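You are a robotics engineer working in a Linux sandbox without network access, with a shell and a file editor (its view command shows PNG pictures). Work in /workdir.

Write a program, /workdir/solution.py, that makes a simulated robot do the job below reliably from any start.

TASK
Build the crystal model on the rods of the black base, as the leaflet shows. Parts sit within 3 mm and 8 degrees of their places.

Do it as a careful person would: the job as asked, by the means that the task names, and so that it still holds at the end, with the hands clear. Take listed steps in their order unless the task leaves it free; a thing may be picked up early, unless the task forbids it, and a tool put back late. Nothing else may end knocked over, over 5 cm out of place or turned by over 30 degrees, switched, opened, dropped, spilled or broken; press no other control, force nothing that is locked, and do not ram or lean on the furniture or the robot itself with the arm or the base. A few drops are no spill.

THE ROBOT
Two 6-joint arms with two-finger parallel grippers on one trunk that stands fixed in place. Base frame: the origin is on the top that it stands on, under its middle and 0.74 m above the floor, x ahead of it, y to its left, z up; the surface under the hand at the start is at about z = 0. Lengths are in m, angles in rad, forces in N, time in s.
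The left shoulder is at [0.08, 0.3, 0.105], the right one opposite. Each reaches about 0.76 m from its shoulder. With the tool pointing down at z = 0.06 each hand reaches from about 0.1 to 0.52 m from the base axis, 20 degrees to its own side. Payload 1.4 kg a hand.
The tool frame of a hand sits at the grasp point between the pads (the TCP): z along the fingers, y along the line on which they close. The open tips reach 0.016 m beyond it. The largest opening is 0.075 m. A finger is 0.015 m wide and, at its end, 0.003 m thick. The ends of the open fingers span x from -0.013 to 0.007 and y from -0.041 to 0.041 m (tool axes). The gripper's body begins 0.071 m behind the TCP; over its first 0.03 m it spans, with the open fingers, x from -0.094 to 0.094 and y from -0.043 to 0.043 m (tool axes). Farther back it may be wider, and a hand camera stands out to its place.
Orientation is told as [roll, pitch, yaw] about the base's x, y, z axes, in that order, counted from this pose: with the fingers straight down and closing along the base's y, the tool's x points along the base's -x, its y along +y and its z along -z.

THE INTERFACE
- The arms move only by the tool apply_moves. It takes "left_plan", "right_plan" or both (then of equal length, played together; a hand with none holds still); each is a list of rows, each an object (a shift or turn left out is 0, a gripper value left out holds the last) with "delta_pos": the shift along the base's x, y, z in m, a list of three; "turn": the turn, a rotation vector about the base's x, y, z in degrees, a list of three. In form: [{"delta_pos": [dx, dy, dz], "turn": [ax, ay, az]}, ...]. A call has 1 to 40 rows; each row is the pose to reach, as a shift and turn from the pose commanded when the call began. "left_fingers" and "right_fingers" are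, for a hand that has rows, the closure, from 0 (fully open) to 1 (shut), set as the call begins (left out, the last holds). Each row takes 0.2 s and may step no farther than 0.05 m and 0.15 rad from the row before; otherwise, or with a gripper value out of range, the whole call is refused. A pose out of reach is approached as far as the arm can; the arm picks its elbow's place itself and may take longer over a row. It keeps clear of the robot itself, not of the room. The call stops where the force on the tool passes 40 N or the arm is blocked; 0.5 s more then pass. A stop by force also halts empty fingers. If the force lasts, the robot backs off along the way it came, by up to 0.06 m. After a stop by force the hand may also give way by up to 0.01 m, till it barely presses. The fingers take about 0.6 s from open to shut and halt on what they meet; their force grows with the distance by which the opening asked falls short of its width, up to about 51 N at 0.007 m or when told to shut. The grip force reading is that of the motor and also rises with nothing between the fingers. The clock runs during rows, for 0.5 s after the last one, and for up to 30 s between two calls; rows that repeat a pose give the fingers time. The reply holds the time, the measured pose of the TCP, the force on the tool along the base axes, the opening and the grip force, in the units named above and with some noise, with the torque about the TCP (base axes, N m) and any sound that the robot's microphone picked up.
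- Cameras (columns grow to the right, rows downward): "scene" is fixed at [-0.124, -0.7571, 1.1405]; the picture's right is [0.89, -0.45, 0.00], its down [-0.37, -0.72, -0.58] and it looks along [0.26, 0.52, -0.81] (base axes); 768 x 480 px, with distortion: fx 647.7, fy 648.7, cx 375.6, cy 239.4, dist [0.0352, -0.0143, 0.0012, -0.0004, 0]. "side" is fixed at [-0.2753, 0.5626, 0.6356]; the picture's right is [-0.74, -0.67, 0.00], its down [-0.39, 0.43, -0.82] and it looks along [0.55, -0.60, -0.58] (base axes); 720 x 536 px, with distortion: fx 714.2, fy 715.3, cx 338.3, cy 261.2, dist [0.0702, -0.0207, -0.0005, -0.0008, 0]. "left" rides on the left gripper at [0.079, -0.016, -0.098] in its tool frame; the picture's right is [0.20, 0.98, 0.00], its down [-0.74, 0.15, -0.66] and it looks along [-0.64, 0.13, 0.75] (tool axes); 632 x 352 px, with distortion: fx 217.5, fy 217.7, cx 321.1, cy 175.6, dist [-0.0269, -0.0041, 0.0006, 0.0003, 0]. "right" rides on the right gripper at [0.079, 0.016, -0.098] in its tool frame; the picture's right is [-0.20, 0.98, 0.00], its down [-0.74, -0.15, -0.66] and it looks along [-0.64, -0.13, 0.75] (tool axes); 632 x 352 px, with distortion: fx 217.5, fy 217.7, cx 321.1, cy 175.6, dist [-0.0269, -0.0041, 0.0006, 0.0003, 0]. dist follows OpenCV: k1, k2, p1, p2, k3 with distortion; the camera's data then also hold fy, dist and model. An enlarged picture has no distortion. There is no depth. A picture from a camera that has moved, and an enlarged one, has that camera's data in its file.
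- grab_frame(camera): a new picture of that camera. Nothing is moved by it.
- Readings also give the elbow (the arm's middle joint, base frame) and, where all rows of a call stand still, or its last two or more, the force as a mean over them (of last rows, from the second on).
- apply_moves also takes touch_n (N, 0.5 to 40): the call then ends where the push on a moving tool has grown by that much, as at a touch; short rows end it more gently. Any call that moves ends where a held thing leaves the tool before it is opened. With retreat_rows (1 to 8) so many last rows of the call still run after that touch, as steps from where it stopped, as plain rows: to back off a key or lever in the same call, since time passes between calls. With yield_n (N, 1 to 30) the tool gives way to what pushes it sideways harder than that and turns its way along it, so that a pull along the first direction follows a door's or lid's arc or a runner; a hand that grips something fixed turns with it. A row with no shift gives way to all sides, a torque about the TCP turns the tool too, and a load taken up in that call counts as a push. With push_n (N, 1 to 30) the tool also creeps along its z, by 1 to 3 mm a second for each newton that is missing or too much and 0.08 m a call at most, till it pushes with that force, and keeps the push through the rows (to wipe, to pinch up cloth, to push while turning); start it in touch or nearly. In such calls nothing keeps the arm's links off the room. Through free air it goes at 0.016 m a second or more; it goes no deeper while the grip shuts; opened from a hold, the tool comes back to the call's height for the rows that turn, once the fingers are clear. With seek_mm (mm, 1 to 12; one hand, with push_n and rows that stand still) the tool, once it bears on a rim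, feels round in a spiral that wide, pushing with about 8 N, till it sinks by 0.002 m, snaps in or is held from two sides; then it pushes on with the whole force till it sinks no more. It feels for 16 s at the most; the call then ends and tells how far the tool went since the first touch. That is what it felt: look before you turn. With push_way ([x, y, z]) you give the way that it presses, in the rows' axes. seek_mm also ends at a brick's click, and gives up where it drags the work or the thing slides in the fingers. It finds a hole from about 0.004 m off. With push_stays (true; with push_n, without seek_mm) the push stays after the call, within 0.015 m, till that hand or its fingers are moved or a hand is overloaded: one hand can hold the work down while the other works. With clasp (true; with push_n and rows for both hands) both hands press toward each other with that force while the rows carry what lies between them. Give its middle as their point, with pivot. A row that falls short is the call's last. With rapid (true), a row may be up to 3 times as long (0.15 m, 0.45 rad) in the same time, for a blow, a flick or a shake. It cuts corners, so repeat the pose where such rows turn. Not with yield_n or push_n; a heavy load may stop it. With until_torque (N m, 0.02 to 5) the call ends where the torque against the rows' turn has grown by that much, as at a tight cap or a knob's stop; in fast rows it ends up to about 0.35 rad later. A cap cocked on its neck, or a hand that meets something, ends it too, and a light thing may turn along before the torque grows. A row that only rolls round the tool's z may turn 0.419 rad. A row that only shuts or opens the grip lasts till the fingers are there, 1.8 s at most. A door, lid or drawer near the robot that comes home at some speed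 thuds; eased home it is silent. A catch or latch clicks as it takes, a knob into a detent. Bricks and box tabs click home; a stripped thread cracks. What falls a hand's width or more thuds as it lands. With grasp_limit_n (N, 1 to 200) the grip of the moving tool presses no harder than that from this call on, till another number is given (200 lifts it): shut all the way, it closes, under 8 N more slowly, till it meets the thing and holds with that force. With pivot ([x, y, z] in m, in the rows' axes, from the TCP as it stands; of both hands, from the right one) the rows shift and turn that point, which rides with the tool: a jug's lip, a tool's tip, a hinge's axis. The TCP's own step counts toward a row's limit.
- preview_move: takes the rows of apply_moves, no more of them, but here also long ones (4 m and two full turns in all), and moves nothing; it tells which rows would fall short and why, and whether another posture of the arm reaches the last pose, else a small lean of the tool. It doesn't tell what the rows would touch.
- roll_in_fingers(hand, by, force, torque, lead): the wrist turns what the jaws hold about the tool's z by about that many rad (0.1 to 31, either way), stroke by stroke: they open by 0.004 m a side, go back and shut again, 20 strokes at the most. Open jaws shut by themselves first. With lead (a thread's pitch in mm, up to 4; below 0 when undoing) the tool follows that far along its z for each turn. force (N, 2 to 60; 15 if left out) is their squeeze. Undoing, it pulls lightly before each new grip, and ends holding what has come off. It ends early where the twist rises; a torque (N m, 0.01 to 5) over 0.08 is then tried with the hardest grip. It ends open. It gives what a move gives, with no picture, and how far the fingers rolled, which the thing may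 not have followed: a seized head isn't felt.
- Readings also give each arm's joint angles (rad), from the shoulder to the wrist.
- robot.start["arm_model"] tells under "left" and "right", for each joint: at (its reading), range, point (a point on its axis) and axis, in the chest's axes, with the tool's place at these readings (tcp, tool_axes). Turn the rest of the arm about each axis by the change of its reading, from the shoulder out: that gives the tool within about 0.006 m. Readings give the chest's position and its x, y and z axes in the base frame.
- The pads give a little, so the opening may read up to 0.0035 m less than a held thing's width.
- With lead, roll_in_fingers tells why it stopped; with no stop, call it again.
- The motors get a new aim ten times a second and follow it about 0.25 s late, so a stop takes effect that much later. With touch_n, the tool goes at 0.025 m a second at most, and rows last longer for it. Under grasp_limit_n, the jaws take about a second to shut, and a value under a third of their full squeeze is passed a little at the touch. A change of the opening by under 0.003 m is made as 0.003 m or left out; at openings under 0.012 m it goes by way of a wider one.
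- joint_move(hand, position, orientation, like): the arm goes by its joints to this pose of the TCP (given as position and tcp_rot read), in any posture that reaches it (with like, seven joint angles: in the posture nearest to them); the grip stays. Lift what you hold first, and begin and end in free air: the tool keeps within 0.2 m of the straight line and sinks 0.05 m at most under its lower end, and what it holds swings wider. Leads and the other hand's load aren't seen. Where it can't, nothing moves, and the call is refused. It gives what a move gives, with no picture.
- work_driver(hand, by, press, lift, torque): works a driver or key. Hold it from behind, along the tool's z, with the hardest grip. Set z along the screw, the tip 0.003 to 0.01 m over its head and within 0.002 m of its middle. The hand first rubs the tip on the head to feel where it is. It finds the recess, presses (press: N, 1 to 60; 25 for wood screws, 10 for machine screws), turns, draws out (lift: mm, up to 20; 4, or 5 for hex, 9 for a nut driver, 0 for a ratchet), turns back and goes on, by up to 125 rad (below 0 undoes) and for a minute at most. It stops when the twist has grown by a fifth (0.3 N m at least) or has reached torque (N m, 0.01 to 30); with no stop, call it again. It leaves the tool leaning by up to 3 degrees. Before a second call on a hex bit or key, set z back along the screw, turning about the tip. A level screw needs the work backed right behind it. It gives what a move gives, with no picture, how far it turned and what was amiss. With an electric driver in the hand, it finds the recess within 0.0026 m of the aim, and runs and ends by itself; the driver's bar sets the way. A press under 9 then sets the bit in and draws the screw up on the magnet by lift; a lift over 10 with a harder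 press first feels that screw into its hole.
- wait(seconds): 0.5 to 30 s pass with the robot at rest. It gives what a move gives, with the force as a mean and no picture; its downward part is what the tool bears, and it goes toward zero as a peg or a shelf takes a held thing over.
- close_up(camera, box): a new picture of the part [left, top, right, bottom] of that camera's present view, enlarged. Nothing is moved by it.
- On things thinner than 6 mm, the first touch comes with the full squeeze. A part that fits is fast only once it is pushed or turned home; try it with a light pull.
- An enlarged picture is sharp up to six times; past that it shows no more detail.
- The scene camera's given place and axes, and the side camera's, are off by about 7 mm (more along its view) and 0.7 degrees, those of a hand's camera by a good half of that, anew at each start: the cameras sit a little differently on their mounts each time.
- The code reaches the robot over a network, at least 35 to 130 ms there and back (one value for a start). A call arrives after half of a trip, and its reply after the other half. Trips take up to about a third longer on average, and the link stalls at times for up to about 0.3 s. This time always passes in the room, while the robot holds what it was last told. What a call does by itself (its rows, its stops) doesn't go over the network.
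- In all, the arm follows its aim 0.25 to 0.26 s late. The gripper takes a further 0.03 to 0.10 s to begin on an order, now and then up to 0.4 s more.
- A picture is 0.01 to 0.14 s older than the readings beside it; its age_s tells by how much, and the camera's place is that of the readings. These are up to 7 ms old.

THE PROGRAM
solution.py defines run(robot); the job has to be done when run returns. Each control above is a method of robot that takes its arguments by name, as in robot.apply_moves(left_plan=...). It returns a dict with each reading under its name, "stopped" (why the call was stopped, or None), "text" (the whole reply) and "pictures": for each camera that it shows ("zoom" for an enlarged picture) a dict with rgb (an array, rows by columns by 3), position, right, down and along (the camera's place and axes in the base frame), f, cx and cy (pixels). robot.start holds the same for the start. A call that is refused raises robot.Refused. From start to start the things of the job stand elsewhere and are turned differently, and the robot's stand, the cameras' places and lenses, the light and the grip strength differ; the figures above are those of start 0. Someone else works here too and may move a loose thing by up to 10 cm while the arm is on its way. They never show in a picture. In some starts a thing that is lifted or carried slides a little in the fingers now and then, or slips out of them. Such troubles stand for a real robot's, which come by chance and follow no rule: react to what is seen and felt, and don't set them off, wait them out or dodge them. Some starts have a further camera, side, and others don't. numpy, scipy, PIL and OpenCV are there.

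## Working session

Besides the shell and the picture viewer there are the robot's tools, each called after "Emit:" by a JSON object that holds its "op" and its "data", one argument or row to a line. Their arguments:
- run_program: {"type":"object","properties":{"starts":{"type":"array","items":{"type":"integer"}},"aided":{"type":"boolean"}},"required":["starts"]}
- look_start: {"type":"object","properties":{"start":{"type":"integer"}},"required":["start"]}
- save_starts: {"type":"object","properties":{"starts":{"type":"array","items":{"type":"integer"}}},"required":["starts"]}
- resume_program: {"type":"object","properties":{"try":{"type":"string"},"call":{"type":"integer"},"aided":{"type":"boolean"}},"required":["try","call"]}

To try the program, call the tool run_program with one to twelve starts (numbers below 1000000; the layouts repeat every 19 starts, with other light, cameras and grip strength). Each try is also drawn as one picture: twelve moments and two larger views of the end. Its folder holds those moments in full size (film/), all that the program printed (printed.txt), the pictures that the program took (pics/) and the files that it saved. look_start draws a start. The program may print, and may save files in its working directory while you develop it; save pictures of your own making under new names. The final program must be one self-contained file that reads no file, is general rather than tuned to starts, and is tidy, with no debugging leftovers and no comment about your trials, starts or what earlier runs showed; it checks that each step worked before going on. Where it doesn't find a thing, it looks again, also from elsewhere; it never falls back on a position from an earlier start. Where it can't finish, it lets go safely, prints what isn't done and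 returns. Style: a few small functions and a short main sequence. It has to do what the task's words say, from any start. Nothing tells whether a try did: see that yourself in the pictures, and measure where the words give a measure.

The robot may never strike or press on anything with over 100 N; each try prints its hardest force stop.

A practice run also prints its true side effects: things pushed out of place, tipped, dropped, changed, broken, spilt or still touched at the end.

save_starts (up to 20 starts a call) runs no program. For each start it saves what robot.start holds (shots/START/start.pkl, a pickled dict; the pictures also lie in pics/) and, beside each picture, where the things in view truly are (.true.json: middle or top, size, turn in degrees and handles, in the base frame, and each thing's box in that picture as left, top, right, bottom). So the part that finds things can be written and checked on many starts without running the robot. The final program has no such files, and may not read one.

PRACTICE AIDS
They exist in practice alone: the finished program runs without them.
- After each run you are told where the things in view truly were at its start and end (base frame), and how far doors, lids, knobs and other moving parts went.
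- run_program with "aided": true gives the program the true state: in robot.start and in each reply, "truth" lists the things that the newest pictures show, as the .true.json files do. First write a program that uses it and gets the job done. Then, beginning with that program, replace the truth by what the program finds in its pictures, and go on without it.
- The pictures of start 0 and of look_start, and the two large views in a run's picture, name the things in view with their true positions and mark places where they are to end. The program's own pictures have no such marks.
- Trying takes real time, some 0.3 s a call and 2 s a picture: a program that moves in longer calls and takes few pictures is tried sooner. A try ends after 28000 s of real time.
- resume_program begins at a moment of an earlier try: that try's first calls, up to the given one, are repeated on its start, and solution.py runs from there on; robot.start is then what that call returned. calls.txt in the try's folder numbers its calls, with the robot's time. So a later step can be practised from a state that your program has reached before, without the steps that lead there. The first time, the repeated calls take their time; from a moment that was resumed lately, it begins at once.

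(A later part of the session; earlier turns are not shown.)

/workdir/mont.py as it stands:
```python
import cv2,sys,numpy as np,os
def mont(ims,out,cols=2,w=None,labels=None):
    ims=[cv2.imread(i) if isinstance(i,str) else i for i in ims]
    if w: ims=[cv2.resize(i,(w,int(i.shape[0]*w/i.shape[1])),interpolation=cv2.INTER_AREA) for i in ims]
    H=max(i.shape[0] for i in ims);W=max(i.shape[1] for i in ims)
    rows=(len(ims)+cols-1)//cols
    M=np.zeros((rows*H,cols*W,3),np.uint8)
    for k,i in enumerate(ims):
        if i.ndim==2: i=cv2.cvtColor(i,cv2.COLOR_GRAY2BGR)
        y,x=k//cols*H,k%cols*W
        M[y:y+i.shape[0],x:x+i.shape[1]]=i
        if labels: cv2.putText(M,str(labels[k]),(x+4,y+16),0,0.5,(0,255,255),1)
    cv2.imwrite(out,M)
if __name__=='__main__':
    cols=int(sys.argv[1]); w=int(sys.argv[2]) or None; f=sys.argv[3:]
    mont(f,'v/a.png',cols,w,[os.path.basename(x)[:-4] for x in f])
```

Emit:
{"op": "run_program", "data": {
  "starts": [150,151,152,154,155,157,158,159,160,161,162,178]
}}

```text
start 150: the program ran to its end; ended at 936 s after 679 calls; force stops 0; side effects: none; picture: runs/017_start150/film.png
truly, at the start (base frame, m): model base middle [0.33, 0.058, 0.067], turned 89.0 degrees; green ball middle [0.361, 0.427, 0.017], turned 176.0 degrees; green ball middle [0.245, 0.197, 0.017], turned 104.0 degrees; white spacer middle [0.39, 0.18, 0.04], turned -90.0 degrees; green ball middle [0.236, 0.317, 0.017], turned -19.0 degrees; green ball middle [0.211, 0.429, 0.017], turned -3.0 degrees; white spacer middle [0.39, 0.24, 0.04], turned -90.0 degrees; green ball middle [0.389, -0.381, 0.017], turned 19.0 degrees; green ball middle [0.259, -0.344, 0.017], turned -83.0 degrees; white spacer middle [0.39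, -0.25, 0.04], turned -90.0 degrees; green ball middle [0.378, -0.083, 0.017], turned -30.0 degrees; green ball middle [0.344, -0.179, 0.029], turned 104.0 degrees; white spacer middle [0.39, -0.19, 0.04], turned -90.0 degrees; orange spacer middle [0.462, 0.306, 0.023], turned -62.0 degrees; purple ball middle [0.269, -0.063, 0.015], turned -173.0 degrees; peg board middle [0.355, 0.27, 0.012], turned -90.0 degrees
truly, at the end (base frame, m): model base middle [0.33, 0.058, 0.067], turned 89.0 degrees; green ball middle [0.287, 0.104, 0.119], turned 133.0 degrees; white spacer middle [0.376, 0.102, 0.074], turned -116.0 degrees; green ball middle [0.284, 0.014, 0.029], turned -3.0 degrees; green ball middle [0.286, 0.104, 0.029], turned -15.0 degrees; white spacer middle [0.284, 0.014, 0.074], turned -70.0 degrees; green ball middle [0.374, 0.012, 0.029], turned 58.0 degrees; green ball middle [0.374, 0.012, 0.119], turned -54.0 degrees; white spacer middle [0.375, 0.012, 0.074], turned -11.0 degrees; green ball middle [0.285, 0.014, 0.119], turned -80.0 degrees; green ball middle [0.376, 0.102, 0.029], turned 83.0 degrees; white spacer middle [0.286, 0.104, 0.074], turned -93.0 degrees; orange spacer middle [0.331, 0.058, 0.035], turned -23.0 degrees; purple ball middle [0.33, 0.058, 0.074], turned -83.0 degrees; peg board middle [0.354, 0.272, 0.012], turned -90.0 degrees; peg board middle [0.353, -0.221, 0.012], turned -90.0 degrees
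The model is built.

start 151: the program ran to its end; ended at 891 s after 674 calls; force stops 0; side effects: none; picture: runs/017_start151/film.png
truly, at the start (base frame, m): model base middle [0.368, -0.031, 0.067], turned 12.0 degrees; green ball middle [0.363, 0.113, 0.029], turned 25.0 degrees; green ball middle [0.435, 0.307, 0.029], turned 98.0 degrees; white spacer middle [0.427, 0.128, 0.04], turned -94.0 degrees; green ball middle [0.51, 0.297, 0.017], turned 111.0 degrees; green ball middle [0.28, 0.27, 0.017], turned 58.0 degrees; white spacer middle [0.431, 0.188, 0.04], turned -94.0 degrees; green ball middle [0.41, -0.387, 0.029], turned 122.0 degrees; green ball middle [0.459, -0.271, 0.017], turned -56.0 degrees; white spacer middle [0.403, -0.303, 0.04], turned -88.0 degrees; green ball middle [0.202, -0.305, 0.017], turned -154.0 degrees; green ball middle [0.238, -0.32, 0.017], turned -49.0 degrees; white spacer middle [0.401, -0.243, 0.04], turned -88.0 degrees; orange spacer middle [0.418, 0.395, 0.023], turned 78.0 degrees; purple ball middle [0.302, -0.185, 0.027], turned 141.0 degrees; peg board middle [0.367, -0.274, 0.012], turned -88.0 degrees
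truly, at the end (base frame, m): model base middle [0.368, -0.031, 0.067], turned 12.0 degrees; green ball middle [0.403, 0.022, 0.029], turned 54.0 degrees; green ball middle [0.315, 0.004, 0.029], turned 98.0 degrees; white spacer middle [0.315, 0.004, 0.074], turned -80.0 degrees; green ball middle [0.403, 0.022, 0.119], turned 121.0 degrees; green ball middle [0.333, -0.084, 0.029], turned 3.0 degrees; white spacer middle [0.404, 0.022, 0.074], turned -62.0 degrees; green ball middle [0.421, -0.065, 0.029], turned -176.0 degrees; green ball middle [0.421, -0.065, 0.119], turned -34.0 degrees; white spacer middle [0.422, -0.065, 0.074], turned -102.0 degrees; green ball middle [0.315, 0.005, 0.119], turned 173.0 degrees; green ball middle [0.333, -0.084, 0.119], turned 34.0 degrees; white spacer middle [0.333, -0.083, 0.074], turned -121.0 degrees; orange spacer middle [0.369, -0.031, 0.035], turned -87.0 degrees; purple ball middle [0.368, -0.031, 0.074], turned 172.0 degrees; peg board middle [0.366, -0.274, 0.012], turned -88.0 degrees
The model is built.

start 152: the program ran to its end; ended at 1100 s after 841 calls; force stops 0; side effects: none; picture: runs/017_start152/film.png
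truly, at the start (base frame, m): model base middle [0.305, -0.042, 0.067], turned -86.0 degrees; green ball middle [0.402, 0.246, 0.017], turned -105.0 degrees; green ball middle [0.2, 0.155, 0.029], turned -145.0 degrees; white spacer middle [0.297, 0.098, 0.04], turned -88.0 degrees; green ball middle [0.171, -0.004, 0.017], turned 170.0 degrees; green ball middle [0.261, 0.383, 0.017], turned -167.0 degrees; white spacer middle [0.295, 0.158, 0.04], turned -88.0 degrees; green ball middle [0.244, -0.237, 0.029], turned 56.0 degrees; green ball middle [0.175, -0.095, 0.017], turned 71.0 degrees; white spacer middle [0.298, -0.343, 0.04], turned -100.0 degrees; green ball middle [0.37, -0.247, 0.017], turned 132.0 degrees; green ball middle [0.167, -0.31, 0.017], turned -74.0 degrees; white spacer middle [0.309, -0.284, 0.04], turned -100.0 degrees; orange spacer middle [0.403, 0.322, 0.023], turned -121.0 degrees; purple ball middle [0.206, -0.44, 0.015], turned 60.0 degrees; peg board middle [0.269, -0.307, 0.012], turned -100.0 degrees
truly, at the end (base frame, m): model base middle [0.305, -0.042, 0.067], turned -86.0 degrees; green ball middle [0.348, 0.006, 0.119], turned -104.0 degrees; green ball middle [0.258, 0.0, 0.029], turned 116.0 degrees; white spacer middle [0.348, 0.006, 0.074], turned -96.0 degrees; green ball middle [0.353, -0.084, 0.029], turned 131.0 degrees; green ball middle [0.263, -0.09, 0.119], turned -157.0 degrees; white spacer middle [0.263, -0.09, 0.074], turned -78.0 degrees; green ball middle [0.347, 0.006, 0.029], turned 50.0 degrees; green ball middle [0.263, -0.089, 0.029], turned -6.0 degrees; white spacer middle [0.353, -0.084, 0.074], turned -70.0 degrees; green ball middle [0.353, -0.084, 0.119], turned -153.0 degrees; green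 ball middle [0.257, 0.0, 0.119], turned -8.0 degrees; white spacer middle [0.258, 0.0, 0.074], turned -128.0 degrees; orange spacer middle [0.306, -0.042, 0.035], turned 124.0 degrees; purple ball middle [0.306, -0.042, 0.074], turned -157.0 degrees; peg board middle [0.268, -0.307, 0.012], turned -100.0 degrees
Trying again: the fingers did not get round the green ball
Trying again: the fingers did not get round the green ball
Trying again: the green ball would not go on the rod
The model is built.

start 154: the program ran to its end; ended at 984 s after 668 calls; force stops 0; side effects: none; picture: runs/017_start154/film.png
truly, at the start (base frame, m): model base middle [0.324, 0.048, 0.067], turned 178.0 degrees; green ball middle [0.361, 0.167, 0.017], turned 110.0 degrees; green ball middle [0.293, 0.247, 0.017], turned -155.0 degrees; white spacer middle [0.479, 0.179, 0.04], turned -87.0 degrees; green ball middle [0.318, 0.328, 0.017], turned 93.0 degrees; green ball middle [0.275, 0.173, 0.017], turned 38.0 degrees; white spacer middle [0.475, 0.239, 0.04], turned -87.0 degrees; green ball middle [0.288, -0.191, 0.017], turned -141.0 degrees; green ball middle [0.483, -0.209, 0.017], turned 56.0 degrees; white spacer middle [0.436, -0.24, 0.04], turned -88.0 degrees; green ball middle [0.48, -0.05, 0.017], turned -11.0 degrees; green ball middle [0.501, -0.126, 0.017], turned 170.0 degrees; white spacer middle [0.434, -0.18, 0.04], turned -88.0 degrees; orange spacer middle [0.404, 0.423, 0.023], turned 158.0 degrees; purple ball middle [0.494, 0.031, 0.015], turned 138.0 degrees; peg board middle [0.439, 0.267, 0.012], turned -87.0 degrees
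truly, at the end (base frame, m): model base middle [0.324, 0.048, 0.067], turned 178.0 degrees; green ball middle [0.277, 0.005, 0.119], turned -24.0 degrees; green ball middle [0.367, 0.002, 0.029], turned -146.0 degrees; white spacer middle [0.371, 0.091, 0.074], turned -85.0 degrees; green ball middle [0.37, 0.092, 0.119], turned 53.0 degrees; green ball middle [0.281, 0.095, 0.119], turned 27.0 degrees; white spacer middle [0.278, 0.005, 0.074], turned -87.0 degrees; green ball middle [0.371, 0.091, 0.029], turned -72.0 degrees; green ball middle [0.367, 0.001, 0.119], turned 115.0 degrees; white spacer middle [0.367, 0.002, 0.074], turned -69.0 degrees; green ball middle [0.277, 0.005, 0.029], turned 48.0 degrees; green ball middle [0.281, 0.094, 0.029], turned -91.0 degrees; white spacer middle [0.281, 0.095, 0.074], turned -80.0 degrees; orange spacer middle [0.324, 0.048, 0.035], turned -174.0 degrees; purple ball middle [0.324, 0.048, 0.074], turned 177.0 degrees; peg board middle [0.438, 0.267, 0.012], turned -87.0 degrees
Trying again: no free way for the right arm
The model is built.

start 155: the program ran to its end; ended at 942 s after 672 calls; force stops 0; side effects: none; picture: runs/017_start155/film.png
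truly, at the start (base frame, m): model base middle [0.414, 0.116, 0.067], turned -88.0 degrees; green ball middle [0.414, 0.301, 0.029], turned -17.0 degrees; green ball middle [0.342, 0.549, 0.017], turned -64.0 degrees; white spacer middle [0.46, 0.327, 0.04], turned -89.0 degrees; green ball middle [0.317, 0.363, 0.017], turned -5.0 degrees; green ball middle [0.525, 0.418, 0.017], turned -95.0 degrees; white spacer middle [0.459, 0.387, 0.04], turned -89.0 degrees; green ball middle [0.285, -0.206, 0.017], turned -176.0 degrees; green ball middle [0.286, 0.125, 0.017], turned 73.0 degrees; white spacer middle [0.487, -0.135, 0.04], turned -85.0 degrees; green ball middle [0.345, -0.272, 0.017], turned 168.0 degrees; green ball middle [0.412, -0.103, 0.029], turned -138.0 degrees; white spacer middle [0.481, -0.075, 0.04], turned -85.0 degrees; orange spacer middle [0.284, 0.458, 0.023], turned 0.0 degrees; purple ball middle [0.575, -0.169, 0.015], turned 23.0 degrees; peg board middle [0.449, -0.109, 0.012], turned -85.0 degrees
truly, at the end (base frame, m): model base middle [0.414, 0.116, 0.067], turned -88.0 degrees; green ball middle [0.458, 0.162, 0.029], turned -57.0 degrees; green ball middle [0.368, 0.159, 0.029], turned -64.0 degrees; white spacer middle [0.458, 0.162, 0.074], turned 150.0 degrees; green ball middle [0.37, 0.07, 0.119], turned -123.0 degrees; green ball middle [0.46, 0.072, 0.119], turned 178.0 degrees; white spacer middle [0.371, 0.07, 0.074], turned -79.0 degrees; green ball middle [0.368, 0.159, 0.119], turned -121.0 degrees; green ball middle [0.458, 0.162, 0.119], turned -25.0 degrees; white spacer middle [0.368, 0.159, 0.074], turned -63.0 degrees; green ball middle [0.461, 0.072, 0.029], turned -49.0 degrees; green ball middle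 [0.37, 0.069, 0.029], turned -125.0 degrees; white spacer middle [0.46, 0.072, 0.074], turned -13.0 degrees; orange spacer middle [0.414, 0.115, 0.035], turned -128.0 degrees; purple ball middle [0.414, 0.116, 0.074], turned 34.0 degrees; peg board middle [0.422, 0.416, 0.012], turned -89.0 degrees
Trying again: the green ball is no longer as it was
The model is built.

start 157: the program ran to its end; ended at 1014 s after 719 calls; force stops 0; side effects: none; picture: runs/017_start157/film.png
truly, at the start (base frame, m): model base middle [0.4, 0.022, 0.067], turned -94.0 degrees; green ball middle [0.504, 0.231, 0.017], turned 107.0 degrees; green ball middle [0.396, 0.455, 0.017], turned 110.0 degrees; white spacer middle [0.417, 0.185, 0.04], turned -91.0 degrees; green ball middle [0.356, 0.125, 0.017], turned 4.0 degrees; green ball middle [0.272, 0.326, 0.017], turned -144.0 degrees; white spacer middle [0.419, 0.245, 0.04], turned -91.0 degrees; green ball middle [0.279, -0.277, 0.017], turned 23.0 degrees; green ball middle [0.507, -0.257, 0.017], turned 174.0 degrees; white spacer middle [0.401, -0.234, 0.04], turned -93.0 degrees; green ball middle [0.282, -0.032, 0.017], turned 100.0 degrees; green ball middle [0.276, -0.345, 0.017], turned -40.0 degrees; white spacer middle [0.404, -0.174, 0.04], turned -93.0 degrees; orange spacer middle [0.484, 0.131, 0.023], turned 38.0 degrees; purple ball middle [0.411, -0.368, 0.015], turned 56.0 degrees; peg board middle [0.384, 0.276, 0.012], turned -91.0 degrees
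truly, at the end (base frame, m): model base middle [0.4, 0.022, 0.067], turned -94.0 degrees; green ball middle [0.448, 0.064, 0.119], turned 42.0 degrees; green ball middle [0.352, -0.02, 0.029], turned 102.0 degrees; white spacer middle [0.448, 0.064, 0.074], turned -136.0 degrees; green ball middle [0.352, -0.02, 0.119], turned -134.0 degrees; green ball middle [0.358, 0.07, 0.029], turned -119.0 degrees; white spacer middle [0.352, -0.02, 0.074], turned -76.0 degrees; green ball middle [0.359, 0.07, 0.119], turned 104.0 degrees; green ball middle [0.441, -0.026, 0.119], turned -61.0 degrees; white spacer middle [0.441, -0.026, 0.074], turned -7.0 degrees; green ball middle [0.448, 0.063, 0.029], turned 74.0 degrees; green ball middle [0.441, -0.026, 0.029], turned -25.0 degrees; white spacer middle [0.359, 0.07, 0.074], turned -47.0 degrees; orange spacer middle [0.4, 0.022, 0.035], turned 64.0 degrees; purple ball middle [0.4, 0.022, 0.074], turned 160.0 degrees; peg board middle [0.384, 0.276, 0.012], turned -92.0 degrees
Trying again: the green ball is no longer as it was
The model is built.

start 158: the program ran to its end; ended at 1230 s after 920 calls; force stops 0; side effects: none; picture: runs/017_start158/film.png
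truly, at the start (base frame, m): model base middle [0.375, 0.151, 0.067], turned -87.0 degrees; green ball middle [0.254, 0.366, 0.017], turned 158.0 degrees; green ball middle [0.475, 0.419, 0.017], turned -19.0 degrees; white spacer middle [0.39, 0.28, 0.04], turned -90.0 degrees; green ball middle [0.374, 0.518, 0.017], turned -9.0 degrees; green ball middle [0.242, 0.225, 0.017], turned -144.0 degrees; white spacer middle [0.39, 0.34, 0.04], turned -90.0 degrees; green ball middle [0.386, -0.021, 0.029], turned 158.0 degrees; green ball middle [0.494, -0.158, 0.017], turned -179.0 degrees; white spacer middle [0.403, -0.143, 0.04], turned -93.0 degrees; green ball middle [0.231, 0.062, 0.017], turned 89.0 degrees; green ball middle [0.28, -0.173, 0.017], turned -16.0 degrees; white spacer middle [0.407, -0.084, 0.04], turned -93.0 degrees; orange spacer middle [0.438, 0.327, 0.023], turned 142.0 degrees; purple ball middle [0.319, -0.29, 0.015], turned -162.0 degrees; peg board middle [0.355, 0.37, 0.012], turned -90.0 degrees
truly, at the end (base frame, m): model base middle [0.375, 0.151, 0.067], turned -87.0 degrees; green ball middle [0.332, 0.104, 0.029], turned 159.0 degrees; green ball middle [0.328, 0.194, 0.119], turned 23.0 degrees; white spacer middle [0.332, 0.104, 0.074], turned -152.0 degrees; green ball middle [0.417, 0.199, 0.119], turned 7.0 degrees; green ball middle [0.327, 0.194, 0.029], turned 128.0 degrees; white spacer middle [0.417, 0.198, 0.074], turned -77.0 degrees; green ball middle [0.417, 0.199, 0.029], turned 92.0 degrees; green ball middle [0.332, 0.104, 0.119], turned 7.0 degrees; white spacer middle [0.422, 0.109, 0.074], turned -82.0 degrees; green ball middle [0.422, 0.109, 0.119], turned 139.0 degrees; green ball middle [0.422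, 0.108, 0.029], turned 58.0 degrees; white spacer middle [0.328, 0.194, 0.074], turned -39.0 degrees; orange spacer middle [0.375, 0.152, 0.035], turned 116.0 degrees; purple ball middle [0.374, 0.152, 0.074], turned -159.0 degrees; peg board middle [0.355, 0.37, 0.012], turned -90.0 degrees
Trying again: the green ball would not go on the rod
Trying again: the green ball would not go on the rod
Trying again: the green ball would not go on the rod
Trying again: the green ball is no longer as it was
The model is built.

start 159: the program ran to its end; ended at 1034 s after 743 calls; force stops 0; side effects: none; picture: runs/017_start159/film.png
truly, at the start (base frame, m): model base middle [0.256, -0.033, 0.067], turned -86.0 degrees; green ball middle [0.19, 0.161, 0.017], turned -144.0 degrees; green ball middle [0.294, 0.325, 0.029], turned 65.0 degrees; white spacer middle [0.317, 0.157, 0.04], turned -84.0 degrees; green ball middle [0.158, 0.337, 0.017], turned 77.0 degrees; green ball middle [0.126, -0.04, 0.017], turned -61.0 degrees; white spacer middle [0.31, 0.217, 0.04], turned -84.0 degrees; green ball middle [0.164, -0.171, 0.017], turned 77.0 degrees; green ball middle [0.365, -0.278, 0.017], turned -102.0 degrees; white spacer middle [0.29, -0.3, 0.04], turned -90.0 degrees; green ball middle [0.34, -0.171, 0.017], turned 28.0 degrees; white spacer middle [0.29, -0.24, 0.04], turned -90.0 degrees; orange spacer middle [0.367, -0.001, 0.023], turned -26.0 degrees; purple ball middle [0.321, -0.466, 0.016], turned -167.0 degrees; peg board middle [0.272, 0.242, 0.012], turned -84.0 degrees; peg board middle [0.255, -0.27, 0.012], turned -90.0 degrees
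truly, at the end (base frame, m): model base middle [0.256, -0.033, 0.067], turned -86.0 degrees; green ball middle [0.208, 0.009, 0.029], turned -144.0 degrees; green ball middle [0.297, 0.015, 0.029], turned 61.0 degrees; white spacer middle [0.214, -0.081, 0.074], turned -119.0 degrees; green ball middle [0.208, 0.009, 0.119], turned 143.0 degrees; green ball middle [0.298, 0.015, 0.119], turned -155.0 degrees; white spacer middle [0.297, 0.015, 0.074], turned -61.0 degrees; green ball middle [0.304, -0.075, 0.119], turned 111.0 degrees; green ball middle [0.304, -0.075, 0.029], turned -47.0 degrees; white spacer middle [0.208, 0.009, 0.074], turned -94.0 degrees; green ball middle [0.214, -0.081, 0.029], turned 59.0 degrees; green ball middle [0.214, -0.081, 0.119], turned 48.0 degrees; white spacer middle [0.304, -0.074, 0.074], turned -144.0 degrees; orange spacer middle [0.256, -0.033, 0.035], turned -78.0 degrees; purple ball middle [0.256, -0.033, 0.074], turned -11.0 degrees; peg board middle [0.254, -0.27, 0.012], turned -90.0 degrees
The model is built.

start 160: the program ran to its end; ended at 980 s after 718 calls; force stops 0; side effects: none; picture: runs/017_start160/film.png
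truly, at the start (base frame, m): model base middle [0.44, -0.035, 0.067], turned -92.0 degrees; green ball middle [0.477, 0.232, 0.029], turned 90.0 degrees; green ball middle [0.296, 0.305, 0.017], turned 57.0 degrees; white spacer middle [0.447, 0.122, 0.04], turned -93.0 degrees; green ball middle [0.354, 0.099, 0.029], turned 60.0 degrees; green ball middle [0.282, 0.122, 0.017], turned 11.0 degrees; white spacer middle [0.45, 0.182, 0.04], turned -93.0 degrees; green ball middle [0.306, -0.195, 0.017], turned -40.0 degrees; green ball middle [0.272, -0.168, 0.017], turned -100.0 degrees; white spacer middle [0.44, -0.3, 0.04], turned -90.0 degrees; green ball middle [0.286, -0.022, 0.017], turned -175.0 degrees; green ball middle [0.523, -0.281, 0.017], turned 101.0 degrees; white spacer middle [0.44, -0.24, 0.04], turned -90.0 degrees; orange spacer middle [0.364, 0.351, 0.023], turned 10.0 degrees; purple ball middle [0.495, -0.384, 0.015], turned -5.0 degrees; peg board middle [0.405, -0.27, 0.012], turned -90.0 degrees
truly, at the end (base frame, m): model base middle [0.44, -0.035, 0.067], turned -92.0 degrees; green ball middle [0.487, 0.008, 0.119], turned 87.0 degrees; green ball middle [0.394, -0.079, 0.029], turned 46.0 degrees; white spacer middle [0.394, -0.079, 0.074], turned 177.0 degrees; green ball middle [0.484, -0.082, 0.029], turned 37.0 degrees; green ball middle [0.397, 0.011, 0.029], turned 79.0 degrees; white spacer middle [0.487, 0.008, 0.074], turned 178.0 degrees; green ball middle [0.397, 0.011, 0.119], turned -115.0 degrees; green ball middle [0.484, -0.082, 0.119], turned -13.0 degrees; white spacer middle [0.483, -0.082, 0.074], turned 30.0 degrees; green ball middle [0.487, 0.008, 0.029], turned 113.0 degrees; green ball middle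 [0.394, -0.079, 0.119], turned -114.0 degrees; white spacer middle [0.397, 0.011, 0.074], turned -53.0 degrees; orange spacer middle [0.44, -0.036, 0.035], turned -130.0 degrees; purple ball middle [0.44, -0.035, 0.074], turned 93.0 degrees; peg board middle [0.405, -0.27, 0.012], turned -90.0 degrees
The model is built.

start 161: the program ran to its end; ended at 1034 s after 730 calls; force stops 0; side effects: none; picture: runs/017_start161/film.png
truly, at the start (base frame, m): model base middle [0.378, -0.043, 0.067], turned -99.0 degrees; green ball middle [0.261, 0.133, 0.017], turned -83.0 degrees; green ball middle [0.185, 0.239, 0.017], turned 160.0 degrees; white spacer middle [0.39, 0.13, 0.04], turned -90.0 degrees; green ball middle [0.486, 0.27, 0.017], turned -8.0 degrees; green ball middle [0.455, 0.18, 0.017], turned 88.0 degrees; white spacer middle [0.39, 0.19, 0.04], turned -90.0 degrees; green ball middle [0.459, -0.3, 0.017], turned -19.0 degrees; green ball middle [0.448, -0.209, 0.017], turned -53.0 degrees; white spacer middle [0.383, -0.305, 0.04], turned -90.0 degrees; green ball middle [0.374, -0.435, 0.017], turned 55.0 degrees; green ball middle [0.333, -0.226, 0.029], turned -66.0 degrees; white spacer middle [0.383, -0.245, 0.04], turned -90.0 degrees; orange spacer middle [0.298, 0.252, 0.035], turned 116.0 degrees; purple ball middle [0.245, 0.049, 0.015], turned 98.0 degrees; peg board middle [0.348, -0.275, 0.012], turned -90.0 degrees
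truly, at the end (base frame, m): model base middle [0.346, -0.011, 0.067], turned -102.0 degrees; green ball middle [0.312, 0.042, 0.029], turned -116.0 degrees; green ball middle [0.311, 0.042, 0.119], turned 139.0 degrees; white spacer middle [0.399, 0.024, 0.074], turned -119.0 degrees; green ball middle [0.4, 0.024, 0.029], turned -128.0 degrees; green ball middle [0.293, -0.046, 0.029], turned 26.0 degrees; white spacer middle [0.311, 0.043, 0.074], turned 157.0 degrees; green ball middle [0.4, 0.024, 0.119], turned 29.0 degrees; green ball middle [0.293, -0.045, 0.119], turned -44.0 degrees; white spacer middle [0.293, -0.046, 0.074], turned -70.0 degrees; green ball middle [0.381, -0.064, 0.119], turned -167.0 degrees; green ball middle [0.382, -0.064, 0.029], turned -67.0 degrees; white spacer middle [0.382, -0.064, 0.074], turned -63.0 degrees; orange spacer middle [0.347, -0.011, 0.035], turned 135.0 degrees; purple ball middle [0.347, -0.011, 0.074], turned -174.0 degrees; peg board middle [0.348, -0.275, 0.012], turned -90.0 degrees
Trying again: the views of the base do not agree
The model is built.

start 162: the program ran to its end; ended at 1166 s after 860 calls; force stops 0; side effects: none; picture: runs/017_start162/film.png
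truly, at the start (base frame, m): model base middle [0.364, 0.078, 0.067], turned -96.0 degrees; green ball middle [0.289, 0.387, 0.017], turned 118.0 degrees; green ball middle [0.361, 0.207, 0.029], turned 151.0 degrees; white spacer middle [0.436, 0.238, 0.04], turned -88.0 degrees; green ball middle [0.495, 0.238, 0.017], turned -88.0 degrees; green ball middle [0.514, 0.345, 0.018], turned -123.0 degrees; white spacer middle [0.434, 0.298, 0.04], turned -88.0 degrees; green ball middle [0.488, -0.29, 0.017], turned 89.0 degrees; green ball middle [0.315, -0.334, 0.017], turned 1.0 degrees; white spacer middle [0.44, -0.2, 0.04], turned -90.0 degrees; green ball middle [0.51, -0.201, 0.017], turned -14.0 degrees; green ball middle [0.301, -0.084, 0.017], turned 88.0 degrees; white spacer middle [0.44, -0.14, 0.04], turned -90.0 degrees; orange spacer middle [0.405, 0.495, 0.023], turned -32.0 degrees; purple ball middle [0.372, -0.014, 0.016], turned -141.0 degrees; peg board middle [0.398, 0.327, 0.012], turned -88.0 degrees
truly, at the end (base frame, m): model base middle [0.364, 0.078, 0.067], turned -96.0 degrees; green ball middle [0.324, 0.127, 0.029], turned 94.0 degrees; green ball middle [0.414, 0.119, 0.029], turned 147.0 degrees; white spacer middle [0.324, 0.127, 0.074], turned -105.0 degrees; green ball middle [0.315, 0.038, 0.119], turned 25.0 degrees; green ball middle [0.324, 0.128, 0.119], turned -161.0 degrees; white spacer middle [0.413, 0.118, 0.074], turned -81.0 degrees; green ball middle [0.414, 0.118, 0.119], turned 146.0 degrees; green ball middle [0.405, 0.029, 0.029], turned 28.0 degrees; white spacer middle [0.315, 0.038, 0.074], turned -114.0 degrees; green ball middle [0.404, 0.029, 0.119], turned -38.0 degrees; green ball middle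 [0.315, 0.038, 0.029], turned 33.0 degrees; white spacer middle [0.405, 0.029, 0.074], turned -90.0 degrees; orange spacer middle [0.365, 0.078, 0.035], turned 173.0 degrees; purple ball middle [0.365, 0.078, 0.074], turned -106.0 degrees; peg board middle [0.398, 0.327, 0.012], turned -88.0 degrees
Trying again: the purple ball is no longer as it was
Trying again: the green ball is no longer as it was
The model is built.

start 178: the program ran to its end; ended at 1089 s after 791 calls; force stops 0; side effects: none; picture: runs/017_start178/film.png
truly, at the start (base frame, m): model base middle [0.256, -0.033, 0.067], turned -86.0 degrees; green ball middle [0.19, 0.161, 0.017], turned -144.0 degrees; green ball middle [0.294, 0.325, 0.029], turned 65.0 degrees; white spacer middle [0.317, 0.157, 0.04], turned -84.0 degrees; green ball middle [0.158, 0.337, 0.017], turned 77.0 degrees; green ball middle [0.126, -0.04, 0.017], turned -61.0 degrees; white spacer middle [0.31, 0.217, 0.04], turned -84.0 degrees; green ball middle [0.164, -0.171, 0.017], turned 77.0 degrees; green ball middle [0.365, -0.278, 0.017], turned -102.0 degrees; white spacer middle [0.29, -0.3, 0.04], turned -90.0 degrees; green ball middle [0.34, -0.171, 0.017], turned 28.0 degrees; green ball middle [0.144, -0.402, 0.017], turned 13.0 degrees; white spacer middle [0.29, -0.24, 0.04], turned -90.0 degrees; orange spacer middle [0.367, -0.001, 0.023], turned -26.0 degrees; purple ball middle [0.321, -0.466, 0.016], turned -167.0 degrees; peg board middle [0.272, 0.242, 0.012], turned -84.0 degrees
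truly, at the end (base frame, m): model base middle [0.256, -0.033, 0.067], turned -86.0 degrees; green ball middle [0.304, -0.075, 0.119], turned -120.0 degrees; green ball middle [0.298, 0.015, 0.029], turned 70.0 degrees; white spacer middle [0.208, 0.009, 0.074], turned -169.0 degrees; green ball middle [0.208, 0.008, 0.119], turned 160.0 degrees; green ball middle [0.298, 0.016, 0.119], turned -155.0 degrees; white spacer middle [0.298, 0.015, 0.074], turned -60.0 degrees; green ball middle [0.207, 0.009, 0.029], turned 102.0 degrees; green ball middle [0.304, -0.075, 0.029], turned -48.0 degrees; white spacer middle [0.304, -0.074, 0.074], turned -107.0 degrees; green ball middle [0.214, -0.081, 0.029], turned 55.0 degrees; green ball middle [0.214, -0.081, 0.119], turned 48.0 degrees; white spacer middle [0.214, -0.081, 0.074], turned -124.0 degrees; orange spacer middle [0.256, -0.033, 0.035], turned -77.0 degrees; purple ball middle [0.256, -0.033, 0.074], turned 167.0 degrees; peg board middle [0.254, -0.27, 0.012], turned -90.0 degrees
Trying again: the right hand met something
The model is built.
```

View /workdir/runs/017_start150/film.png

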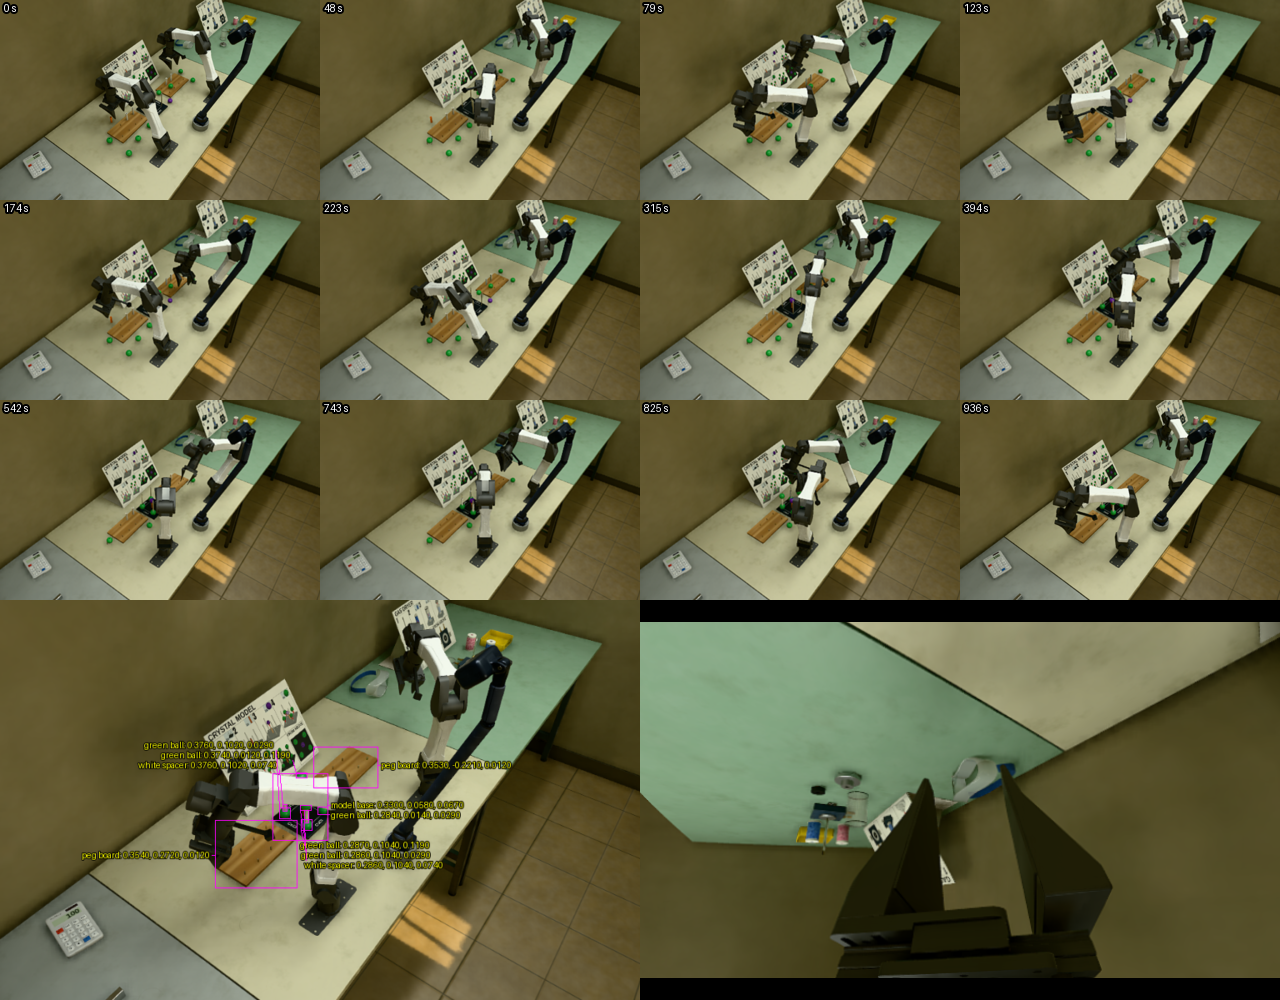

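```bash
cd /workdir && ls runs/017_start150/film runs/017_start150/pics | sed -n '1,14p'; ls runs/017_start150/pics | grep png | sort -n | tail -4; md5sum solution.py runs/017_start150/solution.py
```

```text
runs/017_start150/film:
00_0s.png
01_48s.png
02_79s.png
03_123s.png
04_174s.png
05_223s.png
06_315s.png
07_394s.png
08_542s.png
09_743s.png
10_825s.png
11_936s.png

702_zoom.png
714_zoom.png
715_zoom.png
729_zoom.png
c6a82f1420451216c9e968611d384766  solution.py
c6a82f1420451216c9e968611d384766  runs/017_start150/solution.py
```

```bash
cd /workdir && python3 mont.py 2 0 runs/017_start150/pics/{701,702,715,729}_zoom.png 2>&1 || python3 mont.py 2 0 $(ls runs/017_start150/pics/*.png | sort -V | tail -4)
```

```text
[ WARN:0@0.010] global loadsave.cpp:275 findDecoder imread_('runs/017_start150/pics/701_zoom.png'): can't open/read file: check file path/integrity
Traceback (most recent call last):
  File "/workdir/mont.py", line 16, in <module>
    mont(f,'v/a.png',cols,w,[os.path.basename(x)[:-4] for x in f])
    ~~~~^^^^^^^^^^^^^^^^^^^^^^^^^^^^^^^^^^^^^^^^^^^^^^^^^^^^^^^^^^
  File "/workdir/mont.py", line 5, in mont
    H=max(i.shape[0] for i in ims);W=max(i.shape[1] for i in ims)
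  File "/workdir/mont.py", line 5, in <genexpr>
    H=max(i.shape[0] for i in ims);W=max(i.shape[1] for i in ims)
          ^^^^^^^
AttributeError: 'NoneType' object has no attribute 'shape'
```

View /workdir/v/a.png

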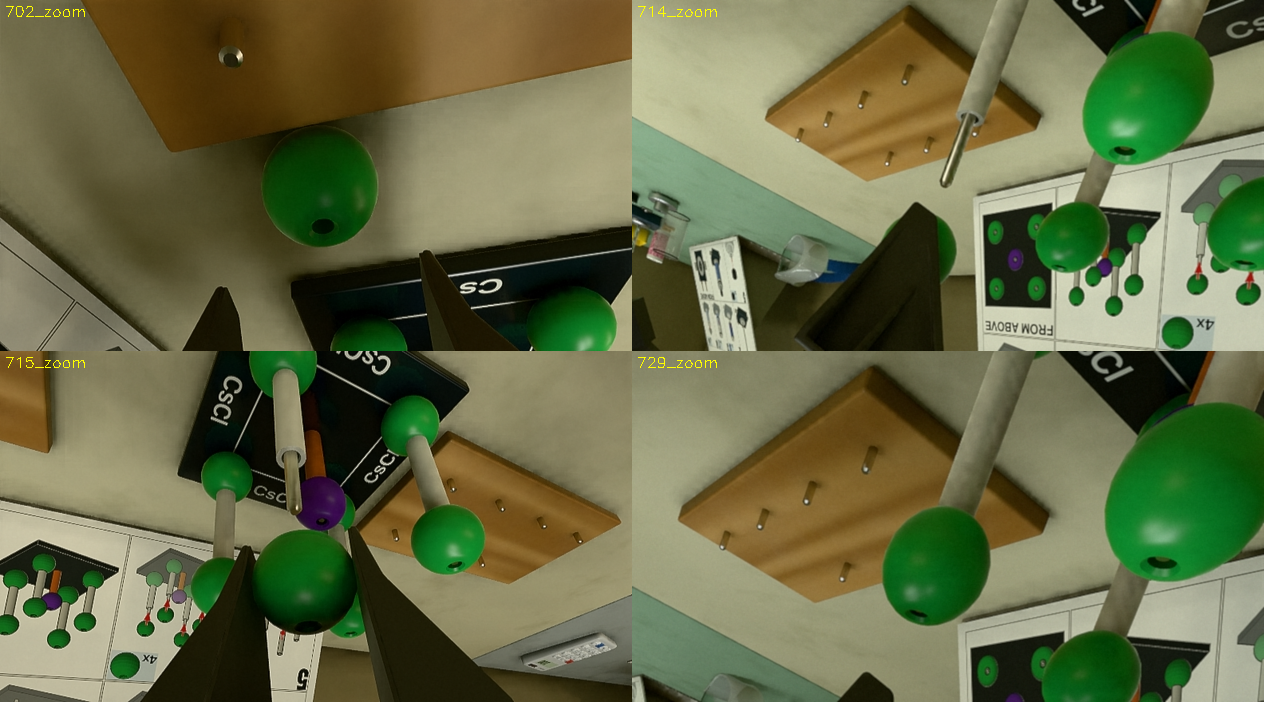

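```bash
cd /workdir && md5sum solution.py old/final_017.py && python3 -m py_compile solution.py && wc -l solution.py && grep -nE "open\(|pickle|truth|imwrite|\.save\(" solution.py; tail -n 45 solution.py
```

```text
c6a82f1420451216c9e968611d384766  solution.py
c6a82f1420451216c9e968611d384766  old/final_017.py
1508 solution.py
    for arm in scene.arms:
        if arm.held and arm.held.failures:
            relocate_base(scene, scene.other(arm))
        elif arm.held:
            scene.park(scene.other(arm))


def persist(robot, scene, step, tries):
    """Repeat a step until it tells of success, recovering from trouble in between."""
    for _ in range(tries):
        try:
            if step():
                return True
        except (Trouble, ValueError, robot.Refused) as trouble:
            print("Trying again:", trouble)
            with suppress(Trouble, ValueError, robot.Refused):
                recover(scene)
    return False


def steps(scene):
    """The leaflet's steps as (kind, rod, level); the far corners come first, while they are easy to reach."""
    corners = sorted(range(1, 5), key=lambda rod: -scene.tip(rod)[0])
    layers = [(kind, rod, level) for level, kind in enumerate([GREEN, WHITE, GREEN], 1) for rod in corners]
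    return [(ORANGE, 0, 1), (PURPLE, 0, 2), *layers]


def report(scene, todo):
    doubts = [f"{part.kind.name} on rod {part.rod}" for part in scene.parts if part.unseen]
    if doubts:
        print("Threaded, but not seen in place:", ", ".join(doubts))
    if todo:
        print("Not done:", ", ".join(f"{kind.name} on rod {rod}" for kind, rod, _ in todo))
    if not todo and not doubts:
        print("The model is built.")


def run(robot):
    scene = Scene(robot)
    ready = persist(robot, scene, partial(get_ready, scene), 5)
    todo = steps(scene)
    while ready and todo and persist(robot, scene, partial(advance, scene, *todo[0]), 14):
        todo.pop(0)
    persist(robot, scene, partial(withdraw, scene), 4)
    report(scene, todo)
```

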